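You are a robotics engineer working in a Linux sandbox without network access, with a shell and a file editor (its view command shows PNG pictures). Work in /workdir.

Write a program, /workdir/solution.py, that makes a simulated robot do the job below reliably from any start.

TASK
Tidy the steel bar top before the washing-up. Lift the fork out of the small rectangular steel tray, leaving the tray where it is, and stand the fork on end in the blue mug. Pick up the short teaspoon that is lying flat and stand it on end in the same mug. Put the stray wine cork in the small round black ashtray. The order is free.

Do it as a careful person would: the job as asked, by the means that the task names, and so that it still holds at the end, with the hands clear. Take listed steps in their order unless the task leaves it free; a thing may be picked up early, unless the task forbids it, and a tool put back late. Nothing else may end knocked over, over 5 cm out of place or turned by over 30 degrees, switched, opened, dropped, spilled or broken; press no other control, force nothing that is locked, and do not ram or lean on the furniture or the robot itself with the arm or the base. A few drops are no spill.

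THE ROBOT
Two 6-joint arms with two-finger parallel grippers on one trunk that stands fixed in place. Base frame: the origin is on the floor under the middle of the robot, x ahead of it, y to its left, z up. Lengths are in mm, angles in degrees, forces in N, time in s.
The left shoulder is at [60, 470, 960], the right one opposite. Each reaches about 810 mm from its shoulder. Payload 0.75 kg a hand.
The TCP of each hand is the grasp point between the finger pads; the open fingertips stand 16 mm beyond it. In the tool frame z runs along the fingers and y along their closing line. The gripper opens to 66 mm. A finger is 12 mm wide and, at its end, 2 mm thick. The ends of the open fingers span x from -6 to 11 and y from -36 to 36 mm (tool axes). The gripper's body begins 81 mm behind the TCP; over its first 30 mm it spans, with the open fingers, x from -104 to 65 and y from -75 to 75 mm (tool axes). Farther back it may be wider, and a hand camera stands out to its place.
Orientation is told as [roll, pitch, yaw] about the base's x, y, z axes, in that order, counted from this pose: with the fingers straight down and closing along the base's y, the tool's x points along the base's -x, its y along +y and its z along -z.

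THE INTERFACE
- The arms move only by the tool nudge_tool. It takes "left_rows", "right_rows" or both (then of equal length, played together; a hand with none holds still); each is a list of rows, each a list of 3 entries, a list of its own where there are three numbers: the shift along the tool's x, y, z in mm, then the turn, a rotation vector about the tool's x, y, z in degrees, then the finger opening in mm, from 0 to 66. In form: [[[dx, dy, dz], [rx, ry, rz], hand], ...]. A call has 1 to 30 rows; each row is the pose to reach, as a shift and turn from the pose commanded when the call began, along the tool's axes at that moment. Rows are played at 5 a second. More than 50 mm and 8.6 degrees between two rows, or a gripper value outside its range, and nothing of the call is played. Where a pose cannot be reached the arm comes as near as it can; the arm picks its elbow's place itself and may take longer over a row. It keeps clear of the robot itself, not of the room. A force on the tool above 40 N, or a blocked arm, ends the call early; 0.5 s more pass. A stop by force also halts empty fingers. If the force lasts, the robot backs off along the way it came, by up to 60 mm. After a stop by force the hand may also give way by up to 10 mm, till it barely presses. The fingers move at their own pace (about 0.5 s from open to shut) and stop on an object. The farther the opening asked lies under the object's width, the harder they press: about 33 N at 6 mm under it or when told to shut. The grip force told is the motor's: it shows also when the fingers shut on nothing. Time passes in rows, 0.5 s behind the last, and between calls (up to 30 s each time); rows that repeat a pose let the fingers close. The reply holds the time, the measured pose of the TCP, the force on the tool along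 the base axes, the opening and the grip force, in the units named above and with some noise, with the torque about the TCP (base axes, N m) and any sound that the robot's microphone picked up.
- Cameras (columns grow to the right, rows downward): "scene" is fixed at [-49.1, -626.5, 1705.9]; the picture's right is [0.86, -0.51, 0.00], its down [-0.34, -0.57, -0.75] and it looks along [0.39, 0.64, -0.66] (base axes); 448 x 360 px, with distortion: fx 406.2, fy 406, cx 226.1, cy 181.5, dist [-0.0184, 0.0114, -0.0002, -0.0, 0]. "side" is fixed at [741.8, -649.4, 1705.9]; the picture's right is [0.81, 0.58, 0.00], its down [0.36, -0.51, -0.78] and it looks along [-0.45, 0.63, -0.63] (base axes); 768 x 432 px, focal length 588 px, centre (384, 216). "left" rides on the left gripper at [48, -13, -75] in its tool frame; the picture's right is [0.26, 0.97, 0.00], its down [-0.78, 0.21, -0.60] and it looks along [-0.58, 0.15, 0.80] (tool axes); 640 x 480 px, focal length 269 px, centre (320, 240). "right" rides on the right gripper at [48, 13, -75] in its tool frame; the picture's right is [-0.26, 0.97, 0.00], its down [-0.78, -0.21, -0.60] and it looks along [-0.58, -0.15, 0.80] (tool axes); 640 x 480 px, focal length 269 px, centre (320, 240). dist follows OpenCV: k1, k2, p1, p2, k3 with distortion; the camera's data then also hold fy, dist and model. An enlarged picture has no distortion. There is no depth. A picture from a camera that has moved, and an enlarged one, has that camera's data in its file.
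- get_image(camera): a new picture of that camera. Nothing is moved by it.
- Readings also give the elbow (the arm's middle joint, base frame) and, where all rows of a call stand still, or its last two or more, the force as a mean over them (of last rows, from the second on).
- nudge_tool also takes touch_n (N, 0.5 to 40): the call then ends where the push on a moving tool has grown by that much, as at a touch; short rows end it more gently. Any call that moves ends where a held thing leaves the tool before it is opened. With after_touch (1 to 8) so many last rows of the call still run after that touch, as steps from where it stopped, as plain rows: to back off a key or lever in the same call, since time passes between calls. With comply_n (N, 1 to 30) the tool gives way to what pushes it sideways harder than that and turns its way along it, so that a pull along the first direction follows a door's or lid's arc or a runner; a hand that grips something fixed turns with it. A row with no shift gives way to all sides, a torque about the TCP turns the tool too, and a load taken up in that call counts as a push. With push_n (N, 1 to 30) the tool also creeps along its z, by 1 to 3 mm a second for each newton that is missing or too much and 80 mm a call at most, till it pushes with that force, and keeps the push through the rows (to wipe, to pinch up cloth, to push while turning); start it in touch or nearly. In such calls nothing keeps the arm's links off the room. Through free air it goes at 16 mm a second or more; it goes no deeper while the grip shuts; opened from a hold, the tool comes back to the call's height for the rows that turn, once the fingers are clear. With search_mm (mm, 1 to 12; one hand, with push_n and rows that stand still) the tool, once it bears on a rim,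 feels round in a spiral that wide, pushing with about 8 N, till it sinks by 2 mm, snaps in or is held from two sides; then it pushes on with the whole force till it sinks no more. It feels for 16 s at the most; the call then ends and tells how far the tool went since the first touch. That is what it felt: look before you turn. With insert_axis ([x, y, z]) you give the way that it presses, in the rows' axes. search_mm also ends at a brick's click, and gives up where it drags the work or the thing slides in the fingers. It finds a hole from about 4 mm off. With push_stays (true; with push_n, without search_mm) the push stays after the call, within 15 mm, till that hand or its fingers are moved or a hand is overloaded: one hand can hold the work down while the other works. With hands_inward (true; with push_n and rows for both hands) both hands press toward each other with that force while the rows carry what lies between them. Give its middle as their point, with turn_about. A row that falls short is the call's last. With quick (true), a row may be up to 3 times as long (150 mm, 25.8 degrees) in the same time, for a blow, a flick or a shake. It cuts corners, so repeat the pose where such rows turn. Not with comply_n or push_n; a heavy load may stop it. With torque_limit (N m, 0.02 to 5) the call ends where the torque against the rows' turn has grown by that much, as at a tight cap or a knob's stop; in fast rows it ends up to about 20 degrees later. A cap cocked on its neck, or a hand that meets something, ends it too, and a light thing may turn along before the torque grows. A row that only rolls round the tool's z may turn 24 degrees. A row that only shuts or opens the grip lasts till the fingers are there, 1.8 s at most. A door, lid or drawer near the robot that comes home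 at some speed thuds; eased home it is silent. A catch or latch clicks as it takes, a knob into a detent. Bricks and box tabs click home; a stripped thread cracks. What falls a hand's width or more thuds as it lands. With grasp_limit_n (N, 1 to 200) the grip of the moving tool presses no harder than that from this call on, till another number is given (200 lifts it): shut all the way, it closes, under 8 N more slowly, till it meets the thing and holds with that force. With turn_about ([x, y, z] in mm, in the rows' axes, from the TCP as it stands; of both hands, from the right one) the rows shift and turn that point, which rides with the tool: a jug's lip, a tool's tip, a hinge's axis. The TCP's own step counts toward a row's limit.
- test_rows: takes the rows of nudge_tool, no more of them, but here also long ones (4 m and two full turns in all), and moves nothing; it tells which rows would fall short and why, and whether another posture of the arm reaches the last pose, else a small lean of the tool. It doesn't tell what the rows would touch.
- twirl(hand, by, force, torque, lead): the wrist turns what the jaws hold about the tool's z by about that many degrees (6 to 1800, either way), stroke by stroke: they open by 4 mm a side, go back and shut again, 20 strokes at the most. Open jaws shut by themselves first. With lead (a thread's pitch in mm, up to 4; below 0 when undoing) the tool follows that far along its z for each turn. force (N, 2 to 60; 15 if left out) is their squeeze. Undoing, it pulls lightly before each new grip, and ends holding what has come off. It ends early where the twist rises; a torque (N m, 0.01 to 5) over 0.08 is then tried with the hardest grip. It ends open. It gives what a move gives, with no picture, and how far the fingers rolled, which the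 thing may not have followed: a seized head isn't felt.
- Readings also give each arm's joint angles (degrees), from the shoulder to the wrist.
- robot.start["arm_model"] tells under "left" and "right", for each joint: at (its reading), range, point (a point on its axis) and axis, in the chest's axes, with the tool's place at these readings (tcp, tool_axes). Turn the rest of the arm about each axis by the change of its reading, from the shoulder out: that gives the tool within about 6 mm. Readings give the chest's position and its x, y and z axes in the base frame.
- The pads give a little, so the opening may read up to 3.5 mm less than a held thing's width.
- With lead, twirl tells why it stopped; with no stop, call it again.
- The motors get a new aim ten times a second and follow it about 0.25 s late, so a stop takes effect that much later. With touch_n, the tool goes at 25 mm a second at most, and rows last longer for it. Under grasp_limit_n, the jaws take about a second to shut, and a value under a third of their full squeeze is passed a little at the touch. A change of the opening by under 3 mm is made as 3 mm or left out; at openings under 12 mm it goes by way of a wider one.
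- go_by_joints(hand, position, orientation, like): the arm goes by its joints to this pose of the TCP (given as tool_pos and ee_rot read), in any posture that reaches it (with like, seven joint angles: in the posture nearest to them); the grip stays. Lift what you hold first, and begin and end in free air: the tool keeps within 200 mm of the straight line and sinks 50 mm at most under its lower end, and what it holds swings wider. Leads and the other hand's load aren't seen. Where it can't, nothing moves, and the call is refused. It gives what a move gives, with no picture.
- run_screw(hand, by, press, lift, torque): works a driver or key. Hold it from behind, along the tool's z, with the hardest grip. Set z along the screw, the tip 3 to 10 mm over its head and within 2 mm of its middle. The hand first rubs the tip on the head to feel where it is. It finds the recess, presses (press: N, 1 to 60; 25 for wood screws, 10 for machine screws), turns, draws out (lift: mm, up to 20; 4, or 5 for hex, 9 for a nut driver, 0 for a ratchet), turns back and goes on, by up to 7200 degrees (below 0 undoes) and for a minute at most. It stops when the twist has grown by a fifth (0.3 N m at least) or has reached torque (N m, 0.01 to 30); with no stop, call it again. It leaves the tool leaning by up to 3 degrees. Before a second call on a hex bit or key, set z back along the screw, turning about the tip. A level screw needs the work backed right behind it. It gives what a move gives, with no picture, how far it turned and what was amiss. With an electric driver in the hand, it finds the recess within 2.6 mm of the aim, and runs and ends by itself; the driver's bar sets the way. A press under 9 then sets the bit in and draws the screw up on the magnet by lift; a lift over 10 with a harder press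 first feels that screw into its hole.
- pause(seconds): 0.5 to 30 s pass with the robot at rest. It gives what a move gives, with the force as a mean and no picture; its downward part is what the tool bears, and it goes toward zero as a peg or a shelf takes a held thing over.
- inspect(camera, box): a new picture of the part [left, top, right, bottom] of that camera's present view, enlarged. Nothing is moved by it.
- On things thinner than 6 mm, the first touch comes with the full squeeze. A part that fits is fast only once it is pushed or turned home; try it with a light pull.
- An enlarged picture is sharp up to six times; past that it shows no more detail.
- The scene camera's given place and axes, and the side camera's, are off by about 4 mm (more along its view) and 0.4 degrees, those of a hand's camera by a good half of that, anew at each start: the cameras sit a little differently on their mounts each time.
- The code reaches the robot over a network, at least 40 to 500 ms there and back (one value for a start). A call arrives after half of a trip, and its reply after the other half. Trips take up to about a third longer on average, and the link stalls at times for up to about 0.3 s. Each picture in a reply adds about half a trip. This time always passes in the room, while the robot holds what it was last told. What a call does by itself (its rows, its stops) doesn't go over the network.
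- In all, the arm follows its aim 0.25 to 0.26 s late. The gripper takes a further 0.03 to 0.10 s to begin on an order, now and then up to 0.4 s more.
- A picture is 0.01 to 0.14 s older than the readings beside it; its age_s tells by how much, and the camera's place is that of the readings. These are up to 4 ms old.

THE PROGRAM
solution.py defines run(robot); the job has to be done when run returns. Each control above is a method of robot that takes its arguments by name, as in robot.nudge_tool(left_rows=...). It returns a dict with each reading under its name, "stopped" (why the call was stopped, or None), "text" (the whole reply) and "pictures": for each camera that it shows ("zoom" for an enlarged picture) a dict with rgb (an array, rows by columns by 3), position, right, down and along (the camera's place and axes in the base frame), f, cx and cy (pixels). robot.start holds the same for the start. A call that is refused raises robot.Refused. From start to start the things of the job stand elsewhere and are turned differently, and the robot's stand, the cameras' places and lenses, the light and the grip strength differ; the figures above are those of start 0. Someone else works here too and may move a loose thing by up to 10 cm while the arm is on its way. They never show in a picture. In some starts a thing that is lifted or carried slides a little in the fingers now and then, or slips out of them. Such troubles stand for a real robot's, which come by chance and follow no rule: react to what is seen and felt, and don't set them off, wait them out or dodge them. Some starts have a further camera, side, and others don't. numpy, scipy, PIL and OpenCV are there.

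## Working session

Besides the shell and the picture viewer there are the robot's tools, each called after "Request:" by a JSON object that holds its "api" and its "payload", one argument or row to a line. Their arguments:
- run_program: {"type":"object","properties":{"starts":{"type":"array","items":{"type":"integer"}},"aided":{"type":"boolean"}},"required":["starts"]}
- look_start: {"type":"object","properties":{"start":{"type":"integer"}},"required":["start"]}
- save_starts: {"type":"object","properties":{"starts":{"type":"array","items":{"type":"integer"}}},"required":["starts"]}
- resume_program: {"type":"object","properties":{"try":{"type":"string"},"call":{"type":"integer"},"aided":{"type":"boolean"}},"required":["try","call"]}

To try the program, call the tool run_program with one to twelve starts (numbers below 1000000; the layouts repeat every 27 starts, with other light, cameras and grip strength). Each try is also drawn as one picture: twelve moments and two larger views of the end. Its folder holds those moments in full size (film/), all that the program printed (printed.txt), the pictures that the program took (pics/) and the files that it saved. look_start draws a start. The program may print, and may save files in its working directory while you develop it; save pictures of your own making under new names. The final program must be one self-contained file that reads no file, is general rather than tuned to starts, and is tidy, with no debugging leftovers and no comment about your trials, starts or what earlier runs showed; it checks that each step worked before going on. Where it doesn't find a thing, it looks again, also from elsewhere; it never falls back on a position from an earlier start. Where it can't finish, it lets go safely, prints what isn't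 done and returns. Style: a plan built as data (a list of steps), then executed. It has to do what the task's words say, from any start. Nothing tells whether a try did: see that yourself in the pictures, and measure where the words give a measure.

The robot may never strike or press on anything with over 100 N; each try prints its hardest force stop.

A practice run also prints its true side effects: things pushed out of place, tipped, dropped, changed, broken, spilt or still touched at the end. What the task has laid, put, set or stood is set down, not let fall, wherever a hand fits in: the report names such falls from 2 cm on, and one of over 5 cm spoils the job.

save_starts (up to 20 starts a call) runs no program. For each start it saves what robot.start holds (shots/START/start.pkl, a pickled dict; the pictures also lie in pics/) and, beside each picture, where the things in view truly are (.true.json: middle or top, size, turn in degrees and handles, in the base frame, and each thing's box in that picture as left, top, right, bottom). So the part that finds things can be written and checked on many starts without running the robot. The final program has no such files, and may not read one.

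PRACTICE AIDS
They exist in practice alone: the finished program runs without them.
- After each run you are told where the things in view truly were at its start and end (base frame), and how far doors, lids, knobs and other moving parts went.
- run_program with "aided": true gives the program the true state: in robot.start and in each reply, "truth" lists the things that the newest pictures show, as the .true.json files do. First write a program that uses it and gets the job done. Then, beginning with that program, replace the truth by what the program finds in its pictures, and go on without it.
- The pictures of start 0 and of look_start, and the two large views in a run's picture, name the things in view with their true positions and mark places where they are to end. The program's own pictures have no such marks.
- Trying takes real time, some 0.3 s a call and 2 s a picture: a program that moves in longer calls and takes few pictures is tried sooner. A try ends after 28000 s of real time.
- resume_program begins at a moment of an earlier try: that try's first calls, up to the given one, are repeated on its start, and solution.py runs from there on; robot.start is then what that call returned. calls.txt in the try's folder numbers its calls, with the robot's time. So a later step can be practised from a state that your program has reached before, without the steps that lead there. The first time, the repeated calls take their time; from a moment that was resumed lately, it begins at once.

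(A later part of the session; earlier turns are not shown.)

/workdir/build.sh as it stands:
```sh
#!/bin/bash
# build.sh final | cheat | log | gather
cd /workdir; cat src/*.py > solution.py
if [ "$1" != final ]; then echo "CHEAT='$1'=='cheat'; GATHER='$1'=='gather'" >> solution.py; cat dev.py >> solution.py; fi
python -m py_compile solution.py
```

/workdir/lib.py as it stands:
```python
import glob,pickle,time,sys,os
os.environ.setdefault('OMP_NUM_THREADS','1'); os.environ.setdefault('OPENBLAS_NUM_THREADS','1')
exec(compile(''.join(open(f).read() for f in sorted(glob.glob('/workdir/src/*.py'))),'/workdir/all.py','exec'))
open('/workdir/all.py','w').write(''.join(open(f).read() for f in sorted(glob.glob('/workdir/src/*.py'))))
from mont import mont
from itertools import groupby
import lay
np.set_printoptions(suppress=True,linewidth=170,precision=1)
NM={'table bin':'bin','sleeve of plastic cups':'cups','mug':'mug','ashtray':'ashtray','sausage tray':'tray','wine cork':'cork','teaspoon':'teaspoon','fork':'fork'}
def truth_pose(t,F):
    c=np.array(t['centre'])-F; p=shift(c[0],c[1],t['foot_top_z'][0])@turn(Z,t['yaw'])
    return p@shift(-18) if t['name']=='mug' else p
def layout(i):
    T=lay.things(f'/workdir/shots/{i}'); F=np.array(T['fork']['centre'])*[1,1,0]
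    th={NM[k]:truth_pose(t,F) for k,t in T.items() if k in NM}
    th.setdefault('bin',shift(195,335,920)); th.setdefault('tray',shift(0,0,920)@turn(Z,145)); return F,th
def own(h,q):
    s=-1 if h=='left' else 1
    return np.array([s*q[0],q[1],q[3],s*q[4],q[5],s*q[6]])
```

```bash
cd /workdir; cat src/f_arm.py src/g_plan.py src/h_find.py
```

```text
# ---------------------------------------------------------------------------- moving

REST = np.array([0.0, -25.0, 90.0, 0.0, 105.0, 0.0])
ROW_SHIFT, ROW_TURN, ROWS_PER_CALL = 36.0, 6.6, 28


class Load(NamedTuple):
    name: str
    pose: np.ndarray    # in the tool frame


class Arm:
    """Moves one arm along paths of true joints, with allowance for its errors, sag and play."""

    def __init__(self, robot, hand, calibration):
        self.robot, self.hand, self.calibration = robot, hand, calibration
        self.slack = np.zeros(6)    # where each joint stands within its play, from -1 to 1
        self.opening = OPEN
        self.load = None
        self.least_bend = 44.0      # with a straighter elbow, friction reads as a force on the tool
        self.note(robot.start)

    def note(self, reply):
        mirror = -1 if self.hand == "left" else 1
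        self.readings = np.delete(reply[f"{self.hand}_joint angles"], 2) * [mirror, 1, 1, mirror, 1, mirror]
        self.gap = reply[f"{self.hand}_finger_gap"]
        self.borne = reply[f"{self.hand}_contact_force"][2]

    @property
    def shoulder(self):
        return self.calibration.shoulder(self.hand)

    @property
    def joints(self):
        return self.readings + self.calibration.joint_errors(self.hand)

    @property
    def tool(self):
        return links(self.shoulder, self.joints)[1]

    @property
    def height(self):
        return self.tool[2, 3]

    def balls(self):
        fingers, body = arm_balls(self.hand, self.shoulder, self.joints, self.gap)
        upper_arm = np.linspace([*self.shoulder, 50], [*body[len(PALM) + 2, :3], 45], 6)
        return np.vstack([fingers.reshape(-1, 4, 4).mean(1) + [0, 0, 0, 17], body, upper_arm])

    def aim(self, joints):
        """The tool pose to command so that the joints come to rest as given."""
        sag, play = give(joints)
        return links(self.shoulder, joints - self.calibration.joint_errors(self.hand) - sag + play * self.slack)[1]

    def send(self, moves):
        """Plays poses that are given relative to the present command."""
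        rows = [[move[3:], move[:3], float(self.opening)] for move in untwist(np.array(moves)).tolist()]
        try:
            reply = self.robot.nudge_tool(**{f"{self.hand}_rows": rows})
        except self.robot.Refused as refusal:
            raise Setback(f"the {self.hand} arm refused a move: {refusal}") from refusal
        self.note(reply)
        if reply["stopped"]:
            self.slack = np.zeros(6)
            if "force" in reply["stopped"] and self.joints[2] < self.least_bend + 3:
                self.least_bend += 4
            raise Setback(f"the {self.hand} arm stopped: {reply['stopped']}")

    def play(self, steps):
        start, before, moves = inverse(self.aim(self.joints)), self.joints, []
        for joints in steps:
            self.slack = np.clip(self.slack + np.clip(3 * (joints - before) / give(joints)[1], -0.6, 0.6), -1, 1)
            moves.append(start @ self.aim(joints))
            before = joints
        self.send(moves)

    def follow(self, path, pace=1.0):
        """Goes along a dense path, easing in and out; tells whether the joints have kept to it."""
        steps = untwist(inverse(links(self.shoulder, path[:-1])[1]) @ links(self.shoulder, path[1:])[1])
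        rows = np.maximum.reduce([norm(steps[:, 3:], axis=1) / ROW_SHIFT, norm(steps[:, :3], axis=1) / ROW_TURN,
                                  abs(np.diff(path, axis=0)).max(1) / 10]) / pace
        rows = np.r_[0, rows.cumsum()]
        speeds = np.ones(int(rows[-1]) + 4)
        speeds[[0, -1]], speeds[[1, -2]] = 0.25, 0.65
        marks = speeds.cumsum() / speeds.sum() * rows[-1]
        steps = np.transpose([np.interp(marks, rows, joint) for joint in path.T])
        for part in np.array_split(steps, 1 + len(steps) // ROWS_PER_CALL):
            self.play([*part, part[-1]])
            if abs(self.joints - part[-1]).max() > 8:
                return False
        return True

    def glide(self, tool, pace=0.5):
        """Goes straight to a tool pose nearby."""
        start = self.tool
        poses = start @ twist(np.linspace(0, 1, 12)[:, None] * untwist(inverse(start) @ tool))
        path = solve(self.shoulder, poses, np.sign(self.joints[4]), spare=5)
        if np.isnan(path).any() or abs(np.diff(path, axis=0)).max() > 15 or not self.follow(path, pace):
            raise Setback(f"the {self.hand} arm cannot go straight there")

    def touch_down(self, tool, depth):
        """Goes to a pose and on down in small steps, by a depth or until it bears on something; then eases off."""
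        self.glide(tool, 0.4)
        lag = max(0, self.height - tool[2, 3] - 8)     # how far the command has gone on without the tool
        while self.height > tool[2, 3] - depth and lag < (3.5 if self.borne > 12 else 11):
            before = self.height
            self.send([shift(*-3 * self.tool[2, :3])] * 2)
            sunk = max(0, before - self.height)
            lag = 0 if sunk > 1.5 else lag + 3 - sunk
        if lag > 3.5:
            self.send([shift(*lag * self.tool[2, :3])] * 2)

    def grip(self, opening):
        self.opening = opening
        self.send([np.eye(4)] * 4)


# ---------------------------------------------------------------------------- planning

DOWN = turn(Y, 180)        # the tool with its fingers straight down
TIGHT, ROOMY = 4.0, 20.0   # clearance that is needed, and that is wanted
HOVER = 55.0
WITHDRAWAL = ((20, 6), (32, 42))     # up and back from where the fingers have let go
GRIP_PLACES = {"teaspoon": (-36, -44, -30), "fork": (-42, -30, -54)}
NOWHERE = np.zeros((1, 4))


@dataclass
class Options:
    """Poses to choose from, with what speaks against each."""
    poses: np.ndarray
    cost: np.ndarray


@dataclass
class Space:
    """What one arm has to keep clear of, with the finger opening and the load that it has."""
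    arm: Arm
    things: dict
    gap: float
    other_arm: np.ndarray
    load: np.ndarray = None
    margin: float = 0.0

    def clearance(self, joints, on_top=False):
        """The least distance from anything; on_top lets the fingers touch the bar's top."""
        fingers, body = arm_balls(self.arm.hand, self.arm.shoulder, joints, self.gap)
        parts = [body, fingers]
        if self.load is not None:
            parts.append(carry(links(self.arm.shoulder, joints)[1], self.load))
        balls = np.concatenate(parts, -2).astype(np.float32)
        gaps = room_distance(balls[..., :3], self.things) - balls[..., 3]
        raised = body if on_top else balls
        outer = np.concatenate([body, balls[..., body.shape[-2]::6, :]], -2)
        apart = (cdist(outer[..., :3].reshape(-1, 3), self.other_arm[:, :3]) - self.other_arm[:, 3]).min(1)
        return np.minimum.reduce([gaps.min(-1), (raised[..., 2] - raised[..., 3]).min(-1) - TOP,
                                  (apart.reshape(outer.shape[:-1]) - outer[..., 3]).min(-1) - ROOMY]) - self.margin

    def strain(self, joints):
        """The cost of a nearly straight elbow."""
        bend = joints[..., 2] - self.arm.least_bend
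        return np.maximum(14 - bend, 0) ** 2 / 12 + np.maximum(-bend, 0) ** 2

    def strokes(self, tools, on_top=True):
        """Which series of tool poses the arm can follow, in either wrist posture: index, joints, cost."""
        joints = np.concatenate([solve(self.arm.shoulder, tools, flip) for flip in (1, -1)])
        step = np.nan_to_num(abs(np.diff(joints, axis=1)), nan=999).max((1, 2), initial=0)
        usable = np.flatnonzero((step < 25) & ~np.isnan(joints).any((1, 2)))
        joints = joints[usable]
        clearance = self.clearance(joints, on_top).min(1)
        cost = (np.maximum(ROOMY - clearance, 0) ** 2 / 8 + self.strain(joints).max(1)
                + np.maximum(18 - abs(joints[..., 4]).min(1), 0) ** 2 / 8)
        clear = clearance > TIGHT
        return usable[clear] % len(tools), joints[clear], cost[clear]

    def takings(self, tools):
        """The ways to come down along the fingers to these tool poses."""
        return self.strokes(tools[:, None] @ shift(z=np.array([-HOVER, -HOVER / 2, 0])))

    def placings(self, goals, rise, grip):
        """The ways to lower a piece, held by this grip, to its goals and then to draw the fingers off."""
        up, back = WITHDRAWAL[-1]
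        tools = [short_of(goals.poses, height) @ grip for height in (rise, rise / 2, 2)]
        tools.append(shift(z=up) @ goals.poses @ grip @ shift(z=-back))
        which, joints, cost = self.strokes(np.stack(tools, 1))
        return which, joints, cost + goals.cost[which]

    def route(self, start, goal):
        """A curve of joints that keeps clear of everything, and any load low over the bar's top."""
        def curves(bends, count):
            t = np.linspace(0, 1, count)[:, None]
            bent = 6.75 * t * (1 - t) * np.hstack([1 - t, t]) @ bends.reshape(-1, 2, 6)
            return np.clip(start + t * (goal - start) + bent,
                           np.minimum(JOINT_MIN, start), np.maximum(JOINT_MAX, start))

        def score(bends):
            joints = curves(bends, 26)
            clearance = self.clearance(joints[:, 1:-1])
            cost = (travel(joints[:, 1:], joints[:, :-1]).sum(1) / 5 + self.strain(joints).mean(1)
                    + (np.maximum(1.5 * ROOMY - clearance, 0) ** 3).mean(1) / 100
                    + 5 * np.maximum(wanted - clearance, 0).max(1))
            if self.load is not None:
                middle = transform(links(self.arm.shoulder, joints)[1], self.load[:, :3]).mean(-2)
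                astray = np.maximum(np.min(STEEL, 1) + 40 - middle[..., :2], 0).sum(-1)
                cost += (astray / 2 + (middle[..., 2] - TOP) / 5).mean(1)
            return -cost

        straight = curves(np.zeros(12), 80)[0]
        clearance = self.clearance(straight)
        wanted = min(ROOMY, clearance[0] - 1, clearance[-1] - 1)
        if (self.load is None or travel(start, goal) < 15) and clearance.min() > wanted:
            return straight
        for reach in (8, 16, 30):
            spread = np.diag(np.tile(reach / np.sqrt(JOINT_WEIGHT), 2) ** 2)
            joints = curves(climb(score, np.zeros(12), spread, 14, 60)[1], 80)[0]
            if self.clearance(joints).min() > min(2 * TIGHT, wanted - 2):
                return joints
        raise Setback(f"the {self.arm.hand} arm has no free way")


def short_of(goal, height):
    """A piece's pose on its way down; a leaning one comes aslant, so that its head enters in the middle."""
    way = goal[..., :3, 0] * goal[..., 2:3, 0] + [0, 0, 1]
    return shift(*np.moveaxis(height * way / way[..., 2:], -1, 0)) @ goal


def viewpoints(hand, target, distances):
    """Tool poses that show a point in the free part of the hand's picture."""
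    around, slant, spin, distance = grid(range(0, 360, 30), (6, 18, 30, 42, 52), range(0, 360, 30), distances)
    gaze = hand_camera(hand) @ turn(X, 24)
    sight = turn(Z, around) @ turn(Y, slant) @ turn(Z, spin) @ DOWN @ shift(z=-distance)
    return Options(shift(*target) @ sight @ inverse(gaze), (slant / 8) ** 2 + (distance - distances[0]) / 12)


def grasps(name):
    """Ways to pinch a lying piece: tool poses in its frame, with the fingertips on the top."""
    if name == "cork":
        x, tilt, lean, spin = grid([0], range(-45, 46, 15), range(-20, 21, 10), (0, 180))
        cost = (tilt / 12) ** 2 + (lean / 3) ** 2
    else:
        x, tilt, lean, spin = grid(GRIP_PLACES[name], range(-48, 49, 8), (-8, 0, 8), (0, 180))
        cost = (tilt / 12) ** 2 + (lean / 1.2) ** 2 + abs(x - GRIP_PLACES[name][0]) / 2
    half_width, height = SHAPES[name].section(x)
    tool = shift(x, 0, height) @ turn(X, lean) @ turn(Y, -tilt) @ turn(Z, spin) @ DOWN
    lowest = FINGERTIP_HALF * abs(tool[:, 2, 0]) + (half_width + 4) * abs(tool[:, 2, 1])
    depth = (height - lowest) / -tool[:, 2, 2]
    return Options(tool @ shift(z=depth - FINGERTIP), cost)


def standing_in(name, vessel):
    """Poses of a utensil standing head down, in the frame of its vessel; leaning back, it settles less upright."""
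    piece = SHAPES[name]
    spin, lean = grid(range(0, 360, 10), (-10, 0, 8, 16, 22))
    foot = shift(-piece.along[-1], 0, -piece.height[-1])
    middle = piece.section(piece.along[-1] - 90)[1] - piece.height[-1]
    back = 45 * np.tan(np.radians(lean)) - middle / 2
    poses = turn(Z, spin) @ shift(-back, 0, SHAPES[vessel].floor) @ turn(Y, lean) @ turn(Z, 180) @ turn(Y, 90) @ foot
    return Options(poses, ((lean - 10) / 5) ** 2 + 100 * (lean < 0))


def leaning_in(name, vessel):
    """Poses that a utensil may settle in against the rim of its vessel, in that one's frame."""
    dish, piece = SHAPES[vessel], SHAPES[name]
    place, swing, lean = grid(range(0, 360, 3), range(-45, 46, 15), range(16, 45, 4))
    within = (dish.height - dish.floor) / np.cos(np.radians(np.minimum(lean, 36)))
    rim = turn(Z, place) @ shift(dish.width / 2 - dish.wall - 2, 0, dish.height)
    return rim @ turn(Z, swing) @ turn(Y, lean + 90) @ shift(within - piece.along[-1], 0, -6)


def rolling_in(name, vessel):
    """Poses that a round piece may settle in on the floor of its vessel, in that one's frame."""
    x, y, spin = grid(range(-9, 10, 3), range(-15, 16, 3), range(0, 180, 10))
    return turn(Z, spin) @ shift(x, y, SHAPES[vessel].floor)


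def lying_in(name, vessel):
    """Poses of a round piece lying in the middle of its vessel, in that one's frame."""
    spin, roll = grid(range(0, 360, 15), range(-20, 21, 10))
    radius = SHAPES[name].height[0]
    poses = shift(z=SHAPES[vessel].floor + radius) @ turn(Z, spin) @ turn(X, roll) @ shift(z=-radius)
    return Options(poses, (roll / 5) ** 2)


def free_places(name, things):
    """Poses in which a piece can lie on the bar's top, well away from its edges and from everything."""
    x, y, spin = grid(range(-70, 140, 50), range(-20, 420, 50), range(0, 360, 30))
    poses = shift(x, y, TOP) @ turn(Z, spin)
    balls = carry(poses, SHAPES[name].balls())
    clear = (room_distance(balls[..., :3], things) - balls[..., 3]).min(1) > ROOMY
    return poses[clear & (balls[..., :2] > np.min(STEEL, 1) + ROOMY).all((1, 2))]


# ---------------------------------------------------------------------------- finding things

# Tints, as weights for red, green and blue.
DARK, BROWN, WARM = (-0.33, -0.33, -0.33), (0.3, -0.3, -0.9), (1, 0, -1)
BLUE, STEELY = (-1, 0.3, 0.7), (0.6, -0.3, -0.9)
WIDELY, IN_PLACE = 1.35, 0.65     # a match has to be better in a wide area, and may be worse at a known place


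def rings(*rows):
    """The lines of a round thing; each row is a radius, a height and the three weights."""
    return [(circle(radius, z), weight) for radius, z, *weight in rows]


def frames(step, *rows):
    """The lines of a rectangular thing; each row is a length, a width, a height and the three weights."""
    return [(straight(*side, step), weight) for length, width, z, *weight in rows for side in sides(length, width, z)]


def strips(name, *rows):
    """The lines along both sides of a piece; each row is from, to, half widths, margin and the three weights."""
    return [(SHAPES[name].line(start, end, 3, side * sign, margin), weight)
            for start, end, side, margin, *weight in rows for sign in (-1, 1)]


@dataclass
class Appearance:
    lines: list
    tint: tuple       # in which the thing differs from what lies round it
    surround: float   # and how far round it that reaches
    level: float      # the height of its plainest parts
    turns: range      # the headings that look different
    enough: float     # the score from which a match is the thing


APPEARANCES = {
    "mug": Appearance(rings(
        (39, 95, .5, .4, .3), (35, 95, 1, .6, .7), (37, 94, .8, .6, .5), (37, 50, .2, .4, 0),
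        (36, 3, .3, .4, .2), (22, 94, -.1, .6, -.1), (46, 95, -.3, -.7, 0),
    ), BLUE, 40, 95, range(1), 0.19),
    "ashtray": Appearance(rings(
        (39, 27, .8, 0, .4), (32, 27, .4, .7, .2), (35.5, 27, .3, .6, .2), (36, 4, .2, 1, -.1),
        (50, 18, .1, -.5, .1), (20, 18, -.1, .1, -.1),
    ), DARK, 25, 22, range(1), 0.23),
    "tray": Appearance(frames(
        8, (198, 148, 25, .8, -.1, .2), (194, 144, 3, .6, .3, .4), (198, 148, 13, .1, .6, 0),
        (160, 110, 4, -.1, -.4, -.2),
    ), DARK, 15, 25, range(0, 180, 3), 0.17),
    "cork": Appearance(frames(
        4, (40, 8, 21, .3, 1, -.3), (40, 19, 15, .8, .7, .4), (40, 19, 7, .3, .9, 0),
        (44, 22, 11, .3, 0, .1), (58, 34, 11, -.1, -.5, -.1),
    ), WARM, 20, 11, range(0, 180, 15), 0.18),
    "fork": Appearance(strips(
        "fork", (-94, 18, .3, 0, -.1, .3, .1), (-94, 18, 1, 0, .4, .3, .3), (-94, 18, 1, 6, -.1, 0, -.2),
        (-114, -102, 1, 1, 0, -.3, -.3), (21, 48, .4, 0, -.6, .5, -.1), (18, 50, 1, 0, 1, .3, .6),
        (18, 50, 1, 6, 0, -.3, -.2), (51, 54, .4, 0, -.7, .2, .6), (57, 95, .35, 0, .1, .3, .2),
        (54, 95, .95, 0, .3, .3, .3), (54, 95, 1, 7, -.2, -.1, -.4),
    ), DARK, 12, 9, range(0, 360, 3), 0.15),
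    "teaspoon": Appearance(strips(
        "teaspoon", (-67, 22, .3, 0, .1, .5, .1), (-67, 22, 1, 0, .7, .1, .2), (-67, 22, 1, 6, -.2, 0, 0),
        (-87, -75, 1, 1, -.6, -.6, -1), (33, 63, .25, 0, .1, .2, .2), (27, 67, .75, 0, .1, .6, .2),
        (25, 70, 1, 0, .6, .2, .4), (25, 70, 1, 7, .2, -.2, -.1), (77, 86, 1, 4, -.3, -.4, -.1),
    ), BROWN, 12, 8, range(0, 360, 4), 0.14),
}
# How the pieces look in their vessels, where the utensils show only their handles.
INSIDE = {
    "cork": replace(APPEARANCES["cork"], level=19, enough=0.15),
    "teaspoon": Appearance(strips(
        "teaspoon", (-67, -43, .3, 0, 0, .5, .2), (-67, -43, 1, 0, 1, 0, .3), (-67, -43, 1, 5, 0, -.4, -.2),
        (-40, -16, .3, 0, 0, 1, .2), (-40, -16, 1, 0, 1, 0, .3), (-40, -16, 1, 5, 0, -.8, -.2),
    ), STEELY, 10, 105, range(1), 0.12),
    "fork": Appearance(strips(
        "fork", (-94, -49, .3, 0, 0, .5, .2), (-94, -49, 1, 0, 1, 0, .3), (-94, -49, 1, 5, 0, -.4, -.2),
        (-46, -4, .3, 0, 0, .5, .1), (-46, -4, 1, 0, .5, 0, .1), (-46, -4, 1, 5, 0, -.3, -.1),
    ), STEELY, 10, 125, range(1), 0.14),
}


class Evidence:
    """What some views show of one appearance, in an area of the top or else round a point in the air."""

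    def __init__(self, appearance, views, things, area=((0, 0), (0, 0)), point=None):
        self.appearance, self.area, self.pattern = appearance, area, pattern_of(appearance.lines)
        reach = norm(self.pattern.points[:, :2], axis=1).max() + 20 + np.ptp(self.pattern.points[:, 2])
        planes = [shift(z=TOP + appearance.level) if point is None else plane_facing(view, point) for view in views]
        self.layers = [Layer(view, np.add(area, [-reach, reach]), plane, blockers_of(things),
                             appearance.tint, appearance.surround) for view, plane in zip(views, planes)]
        self.fields = [blur(layer.field, 0.8) for layer in self.layers]

    def total(self, poses):
        fits = sum(layer.match(field, self.pattern, poses) for layer, field in zip(self.layers, self.fields))
        return fits / abs(self.pattern.weight).sum()

    def seen(self, pose):
        """In how many views the pattern is seen."""
        points, weights = transform(pose, self.pattern.points)[None], abs(self.pattern.weight).sum(1)
        return sum(look_up(layer.seen, layer.cells(points))[0] @ weights for layer in self.layers) / weights.sum()

    def score(self, pose):
        return self.total(pose[None])[0] / (self.seen(pose) + 0.25) ** 0.85

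    def certainty(self, pose):
        """Like the score, but higher the more of the pattern is seen."""
        return self.total(pose[None])[0] / np.sqrt(self.seen(pose) + 0.25)

    def refine(self, name, place, things, stiffness=0.0):
        """The best resting pose near a place (x, y, heading), to which a spring of some stiffness ties it."""
        def fit(places):
            return self.total(resting_poses(name, places, things)) - stiffness * ((places - place) ** 2).sum(1)

        return resting_poses(name, climb(fit, place, 9 * np.eye(3), 8, 60)[1][None], things)[0]

    def rough_places(self, count):
        """The places (x, y, heading) where the pattern fits all the layers together best."""
        pattern = self.pattern[abs(self.pattern.points[:, 2] - self.appearance.level) < 13]
        field = sum(blur(layer.field, 1.3)[::2, ::2] for layer in self.layers)
        field /= np.sqrt(1 + blur(sum(layer.seen[::2, ::2] for layer in self.layers), 5))[..., None]
        spectrum, scores = rfft2(field, axes=(0, 1)), []
        for angle in self.appearance.turns:
            cells = np.round(transform(turn(Z, angle), pattern.points)[:, :2] / (2 * STEP)).astype(int)
            double = 2 * (np.arctan2(pattern.along[:, 1], pattern.along[:, 0]) + np.radians(angle))
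            kernel, edge, rest = np.zeros_like(field), pattern.weight[:, 0], pattern.weight[:, 1:]
            np.add.at(kernel, tuple(cells.T), np.c_[edge * np.cos(double), edge * np.sin(double), rest])
            scores.append(irfft2((spectrum * rfft2(kernel, axes=(0, 1)).conj()).sum(-1), field.shape[:2]))
        places = self.layers[0].corner + 2 * STEP * np.moveaxis(np.indices(field.shape[:2]), 0, -1)
        within = ((places > np.min(self.area, 1)) & (places < np.max(self.area, 1))).all(-1)
        best, angles = np.max(scores, 0) * within, np.take(self.appearance.turns, np.argmax(scores, 0))
        peaks = np.flatnonzero(within & (best == cv2.dilate(best, np.ones((7, 7)))))
        peaks = peaks[np.argsort(-best.flat[peaks])[:count]]
        return np.c_[places.reshape(-1, 2)[peaks], angles.flat[peaks]]


def around(pose, reach):
    return np.clip(pose[:2, 3, None] + [-reach, reach], *np.transpose(STEEL)[..., None])


def detect(name, views, area, things):
    """The pose of a thing whose middle lies in an area, or None if the views do not show it there."""
    evidence = Evidence(APPEARANCES[name], views, things, area)
    poses = [evidence.refine(name, place, things) for place in evidence.rough_places(5)]
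    enough = evidence.appearance.enough * (WIDELY if np.ptp(area, axis=1).max() > 300 else 1)
    return max((pose for pose in poses if evidence.score(pose) > enough), key=evidence.certainty, default=None)


def detect_again(name, views, pose, things):
    """The pose of a thing that should still lie where it was seen, or None if it does not."""
    evidence = Evidence(APPEARANCES[name], views, things, around(pose, 12))
    pose = evidence.refine(name, np.r_[pose[:2, 3], heading(pose)], things, 0.001)
    return pose if evidence.score(pose) > IN_PLACE * evidence.appearance.enough else None


def detect_inside(name, views, vessel, poses, things):
    """The one of these poses in a vessel in which the views show a piece, or None."""
    evidence = Evidence(INSIDE[name], views, things, point=vessel[:3, 3] + [0, 0, INSIDE[name].level])
    pose = vessel @ poses[evidence.total(vessel @ poses).argmax()]
    return pose if evidence.score(pose) > evidence.appearance.enough else None


def turned_to_handle(mug, views, things):
    """The mug's pose, turned to where the views show blue beside its body."""
    poses = mug @ turn(Z, np.arange(0, 360, 6))
    points = transform(poses, np.vstack([straight(start, end, 6) for start, end, _ in Mug.HANDLE[:2]]))
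    body, votes = carry(mug, rod_balls(*Mug.BODY)), np.zeros(len(poses))
    for view in views:
        behind = np.insert(onto_plane(view.pose[:3, 3], points, TOP), 2, TOP, -1)
        seen = view.sees(behind, body) & view.sees(points, blockers_of(things))
        if seen.any():
            blue = view.sample(blur(np.log(np.float32(view.rgb) + 20) @ np.float32(BLUE), 1), points)
            votes += ((np.clip((blue - np.median(blue[seen])) / 0.3, 0, 1) - 0.25) * seen).sum(1)
    return poses[votes.argmax()]
```

```bash
cd /workdir; sed -n 95,158p src/d_view.py; cat src/e_calib.py; cat dev.py
```

```text
    parts = [(points, np.gradient(points, axis=0), np.tile(weight, (len(points), 1))) for points, weight in lines]
    return Pattern(*(np.float32(np.concatenate(part)) for part in zip(*parts)))


def straight(start, end, step):
    return np.linspace(start, end, max(2, round(norm(np.subtract(end, start)) / step)))


class Layer:
    """A view laid onto the xy plane of a pose: a field of edge directions, of a tint and of how busy it is."""

    def __init__(self, view, area, plane, blockers, tint=(0, 0, 0), surround=15):
        self.into, self.corner = inverse(plane), np.min(area, 1)
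        self.eye = (self.into @ view.pose)[:3, 3]
        x, y = (np.arange(low, high, STEP) for low, high in area)
        points = np.stack(np.broadcast_arrays(x[:, None], y, 0), -1)
        steep = norm(points[..., :2] - self.eye[:2], axis=-1) < 2.2 * self.eye[2]
        points = transform(plane, points)
        seen = view.sees(points[2::4, 2::4], blockers).astype(np.float32)
        seen = cv2.erode(cv2.resize(seen, (len(y), len(x))), np.ones((3, 3))) > 0.99
        self.seen = np.float32(seen & steep)
        pixels_per_step = STEP * view.lens[0, 0] / max(1.3 * self.eye[2], 100)
        colour = view.sample(blur(np.float32(view.rgb), max(0.6, pixels_per_step / 2)), points)
        grey = blur(np.log(colour.mean(-1) + 40), 0.6)
        slope = (cv2.Sobel(grey, cv2.CV_32F, 0, 1) + 1j * cv2.Sobel(grey, cv2.CV_32F, 1, 0)) / 8
        edges = -slope ** 2 / (abs(slope) * (abs(slope) + 0.03) + 1e-9)
        tinted = self.excess(np.log(colour + 20) @ np.float32(tint), surround)
        self.field = np.float32(np.dstack([self.excess(edges.real, 10), self.excess(edges.imag, 10),
                                           tinted / (abs(tinted) + 0.2), self.excess(abs(edges), surround)]))

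    def excess(self, image, surround):
        """What an image has over its surroundings, where it is seen."""
        mean = blur(image * self.seen, surround / STEP) / (blur(self.seen, surround / STEP) + 1e-3)
        return (image - mean) * self.seen

    def cells(self, points):
        return np.float32((onto_plane(self.eye, transform(self.into, points), 0) - self.corner)[..., ::-1] / STEP)

    def cues(self, field, pattern, poses):
        """The three cues at each point of a pattern, for each of its poses; foreshortened parts count less."""
        cells = self.cells(transform(poses, pattern.points))
        y, x = np.moveaxis(self.cells(transform(poses, pattern.points + pattern.along)) - cells, -1, 0)
        values = look_up(field, cells)
        values[..., 1] = (values[..., 0] * (x * x - y * y) + values[..., 1] * 2 * x * y) / (x * x + y * y + 1e-6)
        return values[..., 1:] * np.minimum(1.3 * STEP * np.hypot(x, y) / norm(pattern.along, axis=1), 1)[..., None]

    def match(self, field, pattern, poses):
        return np.tensordot(self.cues(field, pattern, poses), pattern.weight)


def climb(score, best, spread, rounds, count=120):
    """Seeks the highest score near a first guess, by ever narrower random trials."""
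    random = np.random.default_rng(0)
    for _ in range(rounds):
        trials = random.multivariate_normal(best, spread, count)
        trials[0] = best
        steps = trials[np.argsort(-score(trials))[:count // 6]] - best
        best, spread = best + steps.mean(0), 0.7 * steps.T @ steps / len(steps) + 0.2 * spread
    return score(best[None])[0], best


def slopes(function, at):
    """The derivatives of a function by each of its arguments, along the last axis."""
    return np.stack([(function(at + step) - function(at - step)) / 0.02 for step in 0.01 * np.eye(len(at))], -1)


# ---------------------------------------------------------------------------- calibration

RIB_TOP = TOP + 1
RIB_AREA = ((-260, 360), (-520, 1040))


def ribs():
    """Each rib's outer end, its direction towards that end, and its length."""
    for centre, begin, ends in RIB_FANS:
        for end in np.array(ends):
            radius = norm(end - centre)
            yield end, (end - centre) / radius, radius - max(begin, 0.42 * radius)


def rib_pattern():
    lines = [(*line, 0.5) for line in BAR_EDGES]
    for end, way, length in ribs():
        lines += [(end - length * way, end, 1), (end + 8 * way, end + 26 * way, -1)]
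    return pattern_of((straight((*start, RIB_TOP), (*end, RIB_TOP), 9), (edge, 0, 0)) for start, end, edge in lines)


def rib_guess(view, spread, blockers):
    """The error of the camera's pose, within its spread, that lays the ribs onto the picture."""
    def moves(errors):
        return view.pose @ inverse(view.pose @ twist(errors))

    def flat(error):
        return onto_plane(view.pose[:3, 3], transform(moves(error), pattern.points), RIB_TOP)

    def score(field):
        return lambda errors: (1.5 * layer.match(field, pattern, moves(errors))
                               - (errors @ weight * errors).sum(1) / 2)

    layer, pattern, weight = Layer(view, RIB_AREA, shift(z=RIB_TOP), blockers), rib_pattern(), inverse(spread)
    pattern = pattern[look_up(cv2.dilate(layer.seen, np.ones((31, 31))), layer.cells(pattern.points)) > 0]
    if len(pattern.points) < 30:
        return np.zeros(6)
    slope = slopes(flat, np.zeros(6)).reshape(-1, 6)
    metric = slope.T @ slope / len(pattern.points)     # an error's mean square shift of the ribs
    doubt = np.sqrt(np.trace(metric @ spread))
    trials = np.random.default_rng(0).multivariate_normal(np.zeros(6), spread, 4000 if doubt > 12 else 200)
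    trials = trials[np.argsort(-score(blur(layer.field, 2.7))(trials))]
    fine, found = score(blur(layer.field, 1.7)), []
    while len(trials) and len(found) < 6:
        found.append(climb(fine, trials[0], inverse(weight + metric / 25), 16))
        apart = trials - trials[0]
        trials = trials[(apart @ metric * apart).sum(1) > 14 ** 2]
    return max(found, key=lambda result: result[0])[1]


def rib_marks(view, blockers):
    """Where the picture shows stretches and ends of ribs: places, directions measured, and offsets."""
    def contrast(places, ways, along, across, averaged):
        normals = ways[:, [1, 0, 2]] * [-1, 1, 0]
        points = (places[:, None, None] + along[:, None, None] * ways[:, None, None]
                  + across[:, None] * normals[:, None, None])
        eye = view.pose[:3, 3]
        seen = (view.sees(points[:, [0, 0, -1, -1], [0, -1, 0, -1]], blockers).all(1)
                & (norm(places[:, :2] - eye[:2], axis=1) < 1.8 * (eye[2] - TOP)))
        patches = view.sample(grey, points)
        patches = patches.mean(1) if averaged else patches
        return np.sqrt(2 * abs(gaussian_filter1d(patches, 1, order=1)) + 0.003), seen, normals

    def peaks(profiles, kernel, reach):
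        middle = profiles.shape[1] // 2
        fit = correlate1d(profiles, kernel)[:, middle - 2 * reach:middle + 2 * reach + 1]
        offset = fit.argmax(1) / 2 - reach
        return offset, (fit.max(1) > 0.04) & (abs(offset) < reach)

    grey = np.log(np.float32(view.rgb).mean(-1) + 40)
    stretches = [((*(end - back * way), RIB_TOP), (*way, 0), back == 16)
                 for end, way, length in ribs() for back in np.arange(16, length - 10, 25)]
    places, ways, outermost = map(np.array, zip(*stretches))
    profiles, seen, normals = contrast(places, ways, np.arange(-12, 13), np.arange(-28, 29) / 2, True)
    width = abs(np.arange(-16, 17) / 2)
    rib, flat = (width < 4.6) * np.where(width > 2.5, 1, 0.6), width > 5.4
    offsets, clear = peaks(profiles, rib / rib.sum() - flat / flat.sum(), 5)
    clear &= seen
    ends = places + 16 * ways + offsets[:, None] * normals
    profiles, end_seen, _ = contrast(ends, ways, np.arange(-36, 37) / 2, np.arange(-12, 13) / 2, False)
    overhangs, ending = peaks(profiles.mean(2), -np.sign(np.arange(-16, 17)) / 16, 9)
    ending &= end_seen & clear & outermost
    return (np.vstack([places[clear], ends[ending]]), np.vstack([normals[clear], ways[ending]]),
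            np.r_[offsets[clear], overhangs[ending]], seen.sum())


def fit_ribs(view, spread, blockers):
    """The error of the camera's pose and its new spread, or None if the ribs do not tell."""
    def misfit(error):
        pose = view.pose @ twist(error)
        seen_at = onto_plane(pose[:3, 3], transform(pose, rays), RIB_TOP)
        return np.r_[((seen_at - places[:, :2]) * ways[:, :2]).sum(1) / 1.5, prior @ error]

    guess = rib_guess(view, spread, blockers)
    guessed = replace(view, pose=view.pose @ twist(guess))
    places, ways, offsets, expected = rib_marks(guessed, blockers)
    rays = transform(inverse(guessed.pose), places + offsets[:, None] * ways)
    prior = np.linalg.cholesky(inverse(spread)).T
    fit = least_squares(misfit, guess, loss="soft_l1")
    agreeing = abs(fit.fun[:-6]) < 1.2
    if agreeing.sum() < max(12, 0.4 * expected) or norm(fit.fun[-6:]) > 6:
        return None
    slope = slopes(misfit, fit.x)[:-6][agreeing]
    return fit.x, inverse(inverse(spread) + slope.T @ slope / 3)


class Calibration:
    """A Kalman filter for the bar's place, the arms' joint errors and the cameras' mounting errors."""
    DOUBTS = {"bar": (80, 90),
              "left joints": (1.2, 1.2, 1.2, 3, 3, 3), "right joints": (1.2, 1.2, 1.2, 3, 3, 3),
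              "left": (0.25,) * 3 + (2,) * 3, "right": (0.25,) * 3 + (2,) * 3,
              "scene": (0.4,) * 3 + (4, 4, 8), "side": (0.4,) * 3 + (4, 4, 8)}
    SCATTER = np.diag([0.2] * 3 + [1.4] * 3) ** 2      # of a hand's camera, from picture to picture
    WITHIN_REACH = (470, -200)                         # the middle of the search for the bar

    def __init__(self):
        self.labels = np.array([name for name, doubts in self.DOUBTS.items() for _ in doubts])
        self.reset()

    def reset(self):
        self.spread = np.diag(np.concatenate(list(self.DOUBTS.values()))) ** 2
        self.state = np.zeros(len(self.labels))
        self.state[self.labels == "bar"] = self.WITHIN_REACH
        self.fits = dict.fromkeys(self.DOUBTS, 0)

    def shoulder(self, hand):
        return SHOULDERS[hand] - [*self.state[self.labels == "bar"], 0]

    def joint_errors(self, hand):
        return self.state[self.labels == f"{hand} joints"]

    def camera_pose(self, camera, told, joints, state=None):
        state = self.state if state is None else state
        if camera in HANDS:
            errors = state[self.labels == f"{camera} joints"]
            read, true = links(SHOULDERS[camera], np.array([joints, joints + errors]))[1]
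            told = true @ inverse(read) @ told
        return shift(*-state[self.labels == "bar"]) @ told @ twist(state[self.labels == camera])

    def learn(self, view, camera, told, joints, blockers):
        """Takes in what the ribs tell about a picture's camera; gives the view with its true pose."""
        slope = slopes(lambda state: untwist(inverse(view.pose) @ self.camera_pose(camera, told, joints, state)),
                       self.state)
        spread = slope @ self.spread @ slope.T + self.SCATTER * (1 if camera in HANDS else 0.02)
        fit = fit_ribs(view, spread, blockers)
        if fit is None:
            return view
        error, remaining = fit
        gain = self.spread @ slope.T @ inverse(spread)
        self.state = self.state + gain @ error
        self.spread = self.spread - gain @ (spread - remaining) @ gain.T
        self.fits[camera] += 1
        self.fits["bar"] += 1
        return replace(view, pose=view.pose @ twist(error))


# ======== development shim
import pickle as _pk, time as _time, traceback as _tb
_NM={'table bin':'bin','sleeve of plastic cups':'cups','mug':'mug','ashtray':'ashtray','sausage tray':'tray','wine cork':'cork','teaspoon':'teaspoon','fork':'fork'}
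_L=dict(calls=[],views=[],events=[],detects=[]); _T={}; _S={}
def _truth(r):
    for t in r.get('truth') or []:
        if t['name'] in _NM: _T[_NM[t['name']]]=t
    return {_NM[t['name']]:t for t in r.get('truth') or [] if t['name'] in _NM}
class _Rob:
    def __init__(s,r): s.r=r; s.start=r.start; s.Refused=r.Refused; _truth(r.start)
    def __getattr__(s,n):
        def call(**k):
            r=getattr(s.r,n)(**k); td=_S.get('tidier')
            _L['calls'].append(dict(name=n,args=k,reply={a:b for a,b in r.items() if a not in('pictures','truth')},truth=_truth(r),phase=_S.get('phase'),steps=_S.pop('steps',None),
                state=td and td.calibration.state.copy(),load=td and {h:a.load and tuple(a.load) for h,a in td.arms.items()}))
            return r
        return call
def _wrap(cls,name,pre=None,post=None):
    f=getattr(cls,name)
    def g(self,*a,**k):
        if pre: pre(self,*a,**k)
        r=f(self,*a,**k)
        if post: post(self,r,*a,**k)
        return r
    setattr(cls,name,g)
def _keep(self,v,camera,picture):
    arm=self.arms.get(camera)
    for e in _L['views']:
        if e['id'] is picture:
            e.update(pose=v.pose,fits=dict(self.calibration.fits)); _S.setdefault('vid',{})[id(v.rgb)]=e['n']; _S.setdefault('hold',[]).append(v.rgb); return
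    if any(picture is p for p in self.whole.values()) and _L['calls']: return
    e=dict(id=picture,n=len(_L['views']),camera=camera,jpg=cv2.imencode('.jpg',v.rgb,[1,96])[1],lens=v.lens,pose=v.pose,prior=v.pose,arms=v.arms,told=told_pose(picture),joints=arm and arm.readings,gap=arm and arm.gap,
        load=arm and arm.load and tuple(arm.load),truth=dict(_T),phase=_S.get('phase'),call=len(_L['calls']),things=dict(self.things),fits=dict(self.calibration.fits))
    _L['views'].append(e); _S.setdefault('vid',{})[id(v.rgb)]=e['n']; _S.setdefault('hold',[]).append(v.rgb)
_wrap(Workplace,'view',post=_keep); _wrap(Workplace,'learn',post=_keep)
_wrap(Workplace,'__init__',post=lambda s,r,*a:_S.update(tidier=s))
_wrap(Arm,'send',pre=lambda s,m:_S.setdefault('steps',(s.hand,s.joints[None],s.joints,s.slack)))
_wrap(Arm,'play',pre=lambda s,steps,**k:_S.update(steps=(s.hand,np.array(steps),s.joints,s.slack)))
for _n in ('survey','find_bar'):
    _wrap(Workplace,_n,pre=lambda s,*a,_n=_n:_S.update(phase=_n))
for _n in ('approach','take','bring','lower','release','confirm','recover'):
    _wrap(Courier,_n,pre=lambda s,*a,_n=_n:_S.update(phase=_n+' '+s.errand.piece))
_detect=detect
def detect(name,views,area,things,*a,**k):
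    if CHEAT and name in _T:
        t=_T[name]; c=np.array(t['centre'])-_S['F']; p=resting_poses(name,np.array([[c[0],c[1],t['yaw']]]),things)[0]
        p=p@shift(-18) if name=='mug' else p
    else: p=_detect(name,views,area,things,*a,**k)
    _L['detects'].append(dict(name=name,views=[_S['vid'].get(id(v.rgb)) for v in views],area=area,things=things,result=p,truth=_T.get(name),phase=_S.get('phase'),call=len(_L['calls']),args=(a,k)))
    return p
_again=detect_again
def detect_again(name,views,pose,things):
    p=_again(name,views,pose,things)
    _L['detects'].append(dict(name=name,views=[_S['vid'].get(id(v.rgb)) for v in views],area=around(pose,12),things=things,result=p,truth=_T.get(name),phase=_S.get('phase'),call=len(_L['calls']),args=pose))
    return p
_inside=detect_inside
def detect_inside(name,views,vessel,poses,things):
    p=_inside(name,views,vessel,poses,things); E=Evidence(INSIDE[name],views,things,point=vessel[:3,3]+[0,0,INSIDE[name].level]); b=p if p is not None else vessel@poses[E.total(vessel@poses).argmax()]
    print(name,'inside',round(float(E.score(b)),2))
    _L.setdefault('insides',[]).append(dict(name=name,views=[_S['vid'].get(id(v.rgb)) for v in views],vessel=vessel,things=things,result=p,truth=dict(_T),call=len(_L['calls'])))
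    return p
_wrap(Courier,'choose',post=lambda s,r:_L['events'].append((len(_L['calls']),s.errand.piece,s.arm.hand,s.detour)))
_wrap(Courier,'take',post=lambda s,r:s.place.view(s.arm.hand,s.place.robot.get_image(camera=s.arm.hand)['pictures'][s.arm.hand]))
_attempt=attempt
def attempt(action):
    def loud():
        try: action()
        except Setback as e: raise Setback(f"[{len(_L['calls'])} {_S.get('phase')}] "+str(e)[:130])
    return _attempt(loud)
_run=run
def run(robot):
    r=_Rob(robot); t0=_time.process_time()
    if 'fork' in _T or 'tray' in _T: _L['F']=np.array(_T.get('fork',_T.get('tray'))['centre'])*[1,1,0]; _S['F']=_L['F']-[2,1.3,0]
    if CHEAT:
        Calibration.WITHIN_REACH=_S['F'][:2]+[6,-6]; Calibration.DOUBTS['bar']=(8,8)
    _L['start']={a:b for a,b in robot.start.items() if a not in('pictures',)}
    try: _run(r)
    except Exception: _tb.print_exc(limit=-4)
    finally:
        for e in _L['views']: del e['id']
        _pk.dump(_L,open('log.pkl','wb')); print('cpu',round(_time.process_time()-t0),'calls',len(_L['calls']))
```

```bash
cd /workdir; cp solution.py final_v2.py; cp -r src src_v5; ls runs/*/log.pkl | wc -l; ls runs/*/log.pkl | sed 's/_start.*//' | uniq -c; cat t46.py; cat show.py; ./build.sh log
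```

```text
63
      4 runs/004
      1 runs/005
      1 runs/006
      8 runs/008
      9 runs/009
      2 runs/010
      9 runs/011
      6 runs/012
     12 runs/013
      8 runs/014
      3 runs/016
from show import *
for d in sorted(glob.glob('/workdir/runs/01[123]*')+glob.glob('/workdir/runs/'+(sys.argv[1] if len(sys.argv)>1 else 'zzz'))):
    L=pickle.load(open(d+'/log.pkl','rb')); F=L.get('F',np.zeros(3))
    out=[os.path.basename(d)]
    for n in ('teaspoon','fork'):
        cs=[(i,c) for i,c in enumerate(L['calls']) if c['phase']=='lower '+n and c['steps'] is not None]
        if not cs: continue
        # last lowering
        k=len(cs)-1
        while k>0 and cs[k-1][0]==cs[k][0]-1: k-=1
        cs=cs[k:]
        zs=[];ws=[]
        for i,c in cs:
            h,steps,j0,sl=c['steps']; cal=Calibration(); cal.state=c['state']; r=c['reply']
            q=own(h,r[h+'_joint angles'])+cal.joint_errors(h); T=links(cal.shoulder(h),q)[1]; W=links(cal.shoulder(h),steps[-1])[1]
            zs.append(T[2,3]); ws.append(W[2,3] if len(steps)>1 else np.nan)
        lv=[w for w in ws if w==w][-1]-12
        t=[c['truth'][n] for i,c in cs if n in c['truth']][-1]
        e=[c['truth'][n] for c in L['calls'] if n in c['truth']][-1]
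        m=[c['truth']['mug'] for c in L['calls'] if 'mug' in c['truth']][-1]
        out.append(f"{n[:4]} {h[0]} over level {min(zs)-lv:5.1f} truez {t['centre'][2]:.0f} tilt {t['tilt']:3.0f} -> z {e['centre'][2]:.0f} tilt {e['tilt']:3.0f}")
    print(' | '.join(out))
from lib import *
def load(d):
    return pickle.load(open(glob.glob(f'/workdir/runs/{d}')[0]+'/log.pkl','rb'))
def img(e): return cv2.imdecode(e['jpg'],1)
def mkview(e):
    v=View(img(e),e['lens'],e['pose'],np.pad(np.ones(np.subtract(img(e).shape[:2],6),np.float32),3),e['arms'])
    return without_fingers(v,e['camera'],e['gap']) if e['camera'] in HANDS else v
if __name__=='__main__':
    L=load(sys.argv[1]); F=L.get('F',np.zeros(3))
    for i,c in enumerate(L['calls']):
        if len(sys.argv)>2 and not any(w in c['phase'] for w in sys.argv[2:]): continue
        if c['steps'] is None: print(i+1,c['phase'],c['name'],c['args']); continue
        h,steps,j0,sl=c['steps']; cal=Calibration(); cal.state=c['state']; r=c['reply']
        q=own(h,r[h+'_joint angles'])+cal.joint_errors(h); T=links(cal.shoulder(h),q)[1]; W=links(cal.shoulder(h),steps[-1])[1]
        n=c['phase'].split()[-1]; t=c['truth'].get(n)
        print(i+1,c['phase'][:10],h[0],len(steps),'tcp',T[:3,3],'err',(T-W)[:3,3],'F',np.round(r[h+'_contact_force']),'gap',r[h+'_finger_gap'],r['stopped'] or '',t and (np.array(t['centre'])-F,t['yaw'],t['tilt']) or '')
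def rebuild(L,n):
    """the Workplace as it was after call n"""
    class R: pass
    R.start=dict(L['start'],pictures=pickle.load(open('/workdir/shots/0/start.pkl','rb'))['pictures'])
    W=Workplace(R); c=L['calls'][n-1]; W.calibration.state=c['state'].copy(); W.calibration.fits=dict.fromkeys(W.calibration.fits,3)
    for k in L['calls'][:n]:
        if 'left_finger_gap' in k['reply']:
            for a in W.arms.values(): a.note(k['reply'])
    for h,a in W.arms.items(): a.load=c['load'][h]
    W.things=dict([v for v in L['views'] if v['call']<=n][-1]['things'])
    return W
```

Request:
{"api": "run_program", "payload": {
  "starts": [63,53],
  "aided": true
}}

```text
start 63: the program ran to its end; ended at 262 s after 155 calls; force stops 0; side effects: none; picture: runs/018_start63/film.png
truly, at the start (base frame, mm): fork middle [470.0, -280.0, 935.0], turned 178.0 degrees; mug middle [704.0, -138.0, 968.0], turned -51.0 degrees; teaspoon middle [404.0, -117.0, 927.0], turned 8.0 degrees; wine cork middle [427.0, 17.0, 931.0], turned 163.0 degrees; ashtray middle [367.0, 194.0, 934.0], turned 96.0 degrees; white beer tap middle [520.0, 485.0, 1275.0], turned to -0.0 degrees (shut 0.0, open 50.0); amber beer tap middle [520.0, 640.0, 1275.0], turned to 0.0 degrees (shut 0.0, open 50.0); dark beer tap middle [520.0, 285.0, 1275.0], turned to 0.0 degrees (shut 0.0, open 50.0); sausage tray middle [470.0, -280.0, 932.0], turned 145.0 degrees; cherry beer tap middle [520.0, 175.0, 1275.0], turned to -0.0 degrees (shut 0.0, open 50.0); sleeve of plastic cups middle [575.0, 200.0, 1020.0], turned 0.0 degrees; spray bottle trigger middle [675.0, 263.0, 1113.0], turned to -0.0 degrees (shut 0.0, open 20.0)
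truly, at the end (base frame, mm): fork middle [712.0, -107.0, 1008.0], turned -130.0 degrees; mug middle [704.0, -138.0, 968.0], turned -51.0 degrees; teaspoon middle [708.0, -100.0, 994.0], turned -136.0 degrees; wine cork middle [367.0, 201.0, 939.0], turned -89.0 degrees; ashtray middle [365.0, 195.0, 934.0], turned 96.0 degrees; white beer tap middle [520.0, 485.0, 1275.0], turned to -0.0 degrees (shut 0.0, open 50.0); amber beer tap middle [520.0, 640.0, 1275.0], turned to 0.0 degrees (shut 0.0, open 50.0); dark beer tap middle [520.0, 285.0, 1275.0], turned to 0.0 degrees (shut 0.0, open 50.0); sausage tray middle [470.0, -279.0, 932.0], turned 145.0 degrees; cherry beer tap middle [520.0, 175.0, 1275.0], turned to -0.0 degrees (shut 0.0, open 50.0); sleeve of plastic cups middle [575.0, 200.0, 1020.0], turned 0.0 degrees; sink spout middle [652.0, -652.0, 1035.0], turned to -26.0 degrees (shut -42.0, open 42.0); spray bottle trigger middle [675.0, 263.0, 1113.0], turned to -0.0 degrees (shut 0.0, open 20.0)
truly, parts that move: white beer tap turns from 0 (shut) to 50 (open) degrees: -0 at the start, -0 to -0 on the way, -0 at the end; amber beer tap turns from 0 (shut) to 50 (open) degrees: 0 at the start, 0 to 0 on the way, 0 at the end; dark beer tap turns from 0 (shut) to 50 (open) degrees: 0 at the start, 0 to 0 on the way, 0 at the end; cherry beer tap turns from 0 (shut) to 50 (open) degrees: -0 at the start, -0 to -0 on the way, -0 at the end; spray bottle trigger turns from 0 (shut) to 20 (open) degrees: -0 at the start, -0 to -0 on the way, -0 at the end; sink spout turns from -42 (shut) to 42 (open) degrees: -26 at the start, -26 to -26 on the way, -26 at the end
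cork inside 0.27
teaspoon inside 0.16
fork inside 0.18
cpu 55 calls 155

start 53: the program ran to its end; ended at 334 s after 190 calls; force stops 0; side effects: none; picture: runs/018_start53/film.png
truly, at the start (base frame, mm): fork middle [420.0, -130.0, 935.0], turned 178.0 degrees; mug middle [551.0, 58.0, 968.0], turned -178.0 degrees; teaspoon middle [370.0, 30.0, 927.0], turned -180.0 degrees; wine cork middle [452.0, 135.0, 931.0], turned -3.0 degrees; ashtray middle [334.0, 277.0, 934.0], turned -154.0 degrees; cherry beer tap middle [470.0, 325.0, 1275.0], turned to -0.0 degrees (shut 0.0, open 50.0); sink spout middle [602.0, -502.0, 1035.0], turned to -26.0 degrees (shut -42.0, open 42.0); dark beer tap middle [470.0, 435.0, 1275.0], turned to 0.0 degrees (shut 0.0, open 50.0); sleeve of plastic cups middle [525.0, 350.0, 1020.0], turned 0.0 degrees; sausage tray middle [420.0, -130.0, 932.0], turned 145.0 degrees; table bin middle [615.0, 205.0, 1005.0], turned 0.0 degrees; hot tap middle [679.0, -481.0, 967.0], turned to 0.0 degrees (shut 0.0, open 180.0); cold tap middle [679.0, -607.0, 967.0], turned to -0.0 degrees (shut 0.0, open 180.0)
truly, at the end (base frame, mm): fork middle [591.0, 72.0, 1008.0], turned -140.0 degrees; mug middle [551.0, 58.0, 968.0], turned -178.0 degrees; teaspoon middle [592.0, 68.0, 990.0], turned 144.0 degrees; wine cork middle [334.0, 283.0, 939.0], turned 1.0 degrees; ashtray middle [335.0, 281.0, 934.0], turned -154.0 degrees; dark beer tap middle [470.0, 435.0, 1275.0], turned to 0.0 degrees (shut 0.0, open 50.0); cherry beer tap middle [470.0, 325.0, 1275.0], turned to -0.0 degrees (shut 0.0, open 50.0); sleeve of plastic cups middle [525.0, 350.0, 1020.0], turned 0.0 degrees; sink spout middle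 [602.0, -502.0, 1035.0], turned to -26.0 degrees (shut -42.0, open 42.0); spray bottle middle [635.0, 385.0, 1039.0], turned -70.0 degrees; hot tap middle [679.0, -481.0, 967.0], turned to 0.0 degrees (shut 0.0, open 180.0)
truly, parts that move: cherry beer tap turns from 0 (shut) to 50 (open) degrees: -0 at the start, -0 to -0 on the way, -0 at the end; sink spout turns from -42 (shut) to 42 (open) degrees: -26 at the start, -26 to -26 on the way, -26 at the end; dark beer tap turns from 0 (shut) to 50 (open) degrees: 0 at the start, 0 to 0 on the way, 0 at the end; hot tap turns from 0 (shut) to 180 (open) degrees: 0 at the start, 0 to 0 on the way, 0 at the end; cold tap turns from 0 (shut) to 180 (open) degrees: -0 at the start, -0 to -0 on the way, -0 at the end; white beer tap turns from 0 (shut) to 50 (open) degrees: -0 at the start, -0 to -0 on the way, -0 at the end; spray bottle trigger turns from 0 (shut) to 20 (open) degrees: -0 at the start, -0 to -0 on the way, -0 at the end
cork inside 0.28
teaspoon inside 0.2
fork inside 0.27
cpu 76 calls 190
```

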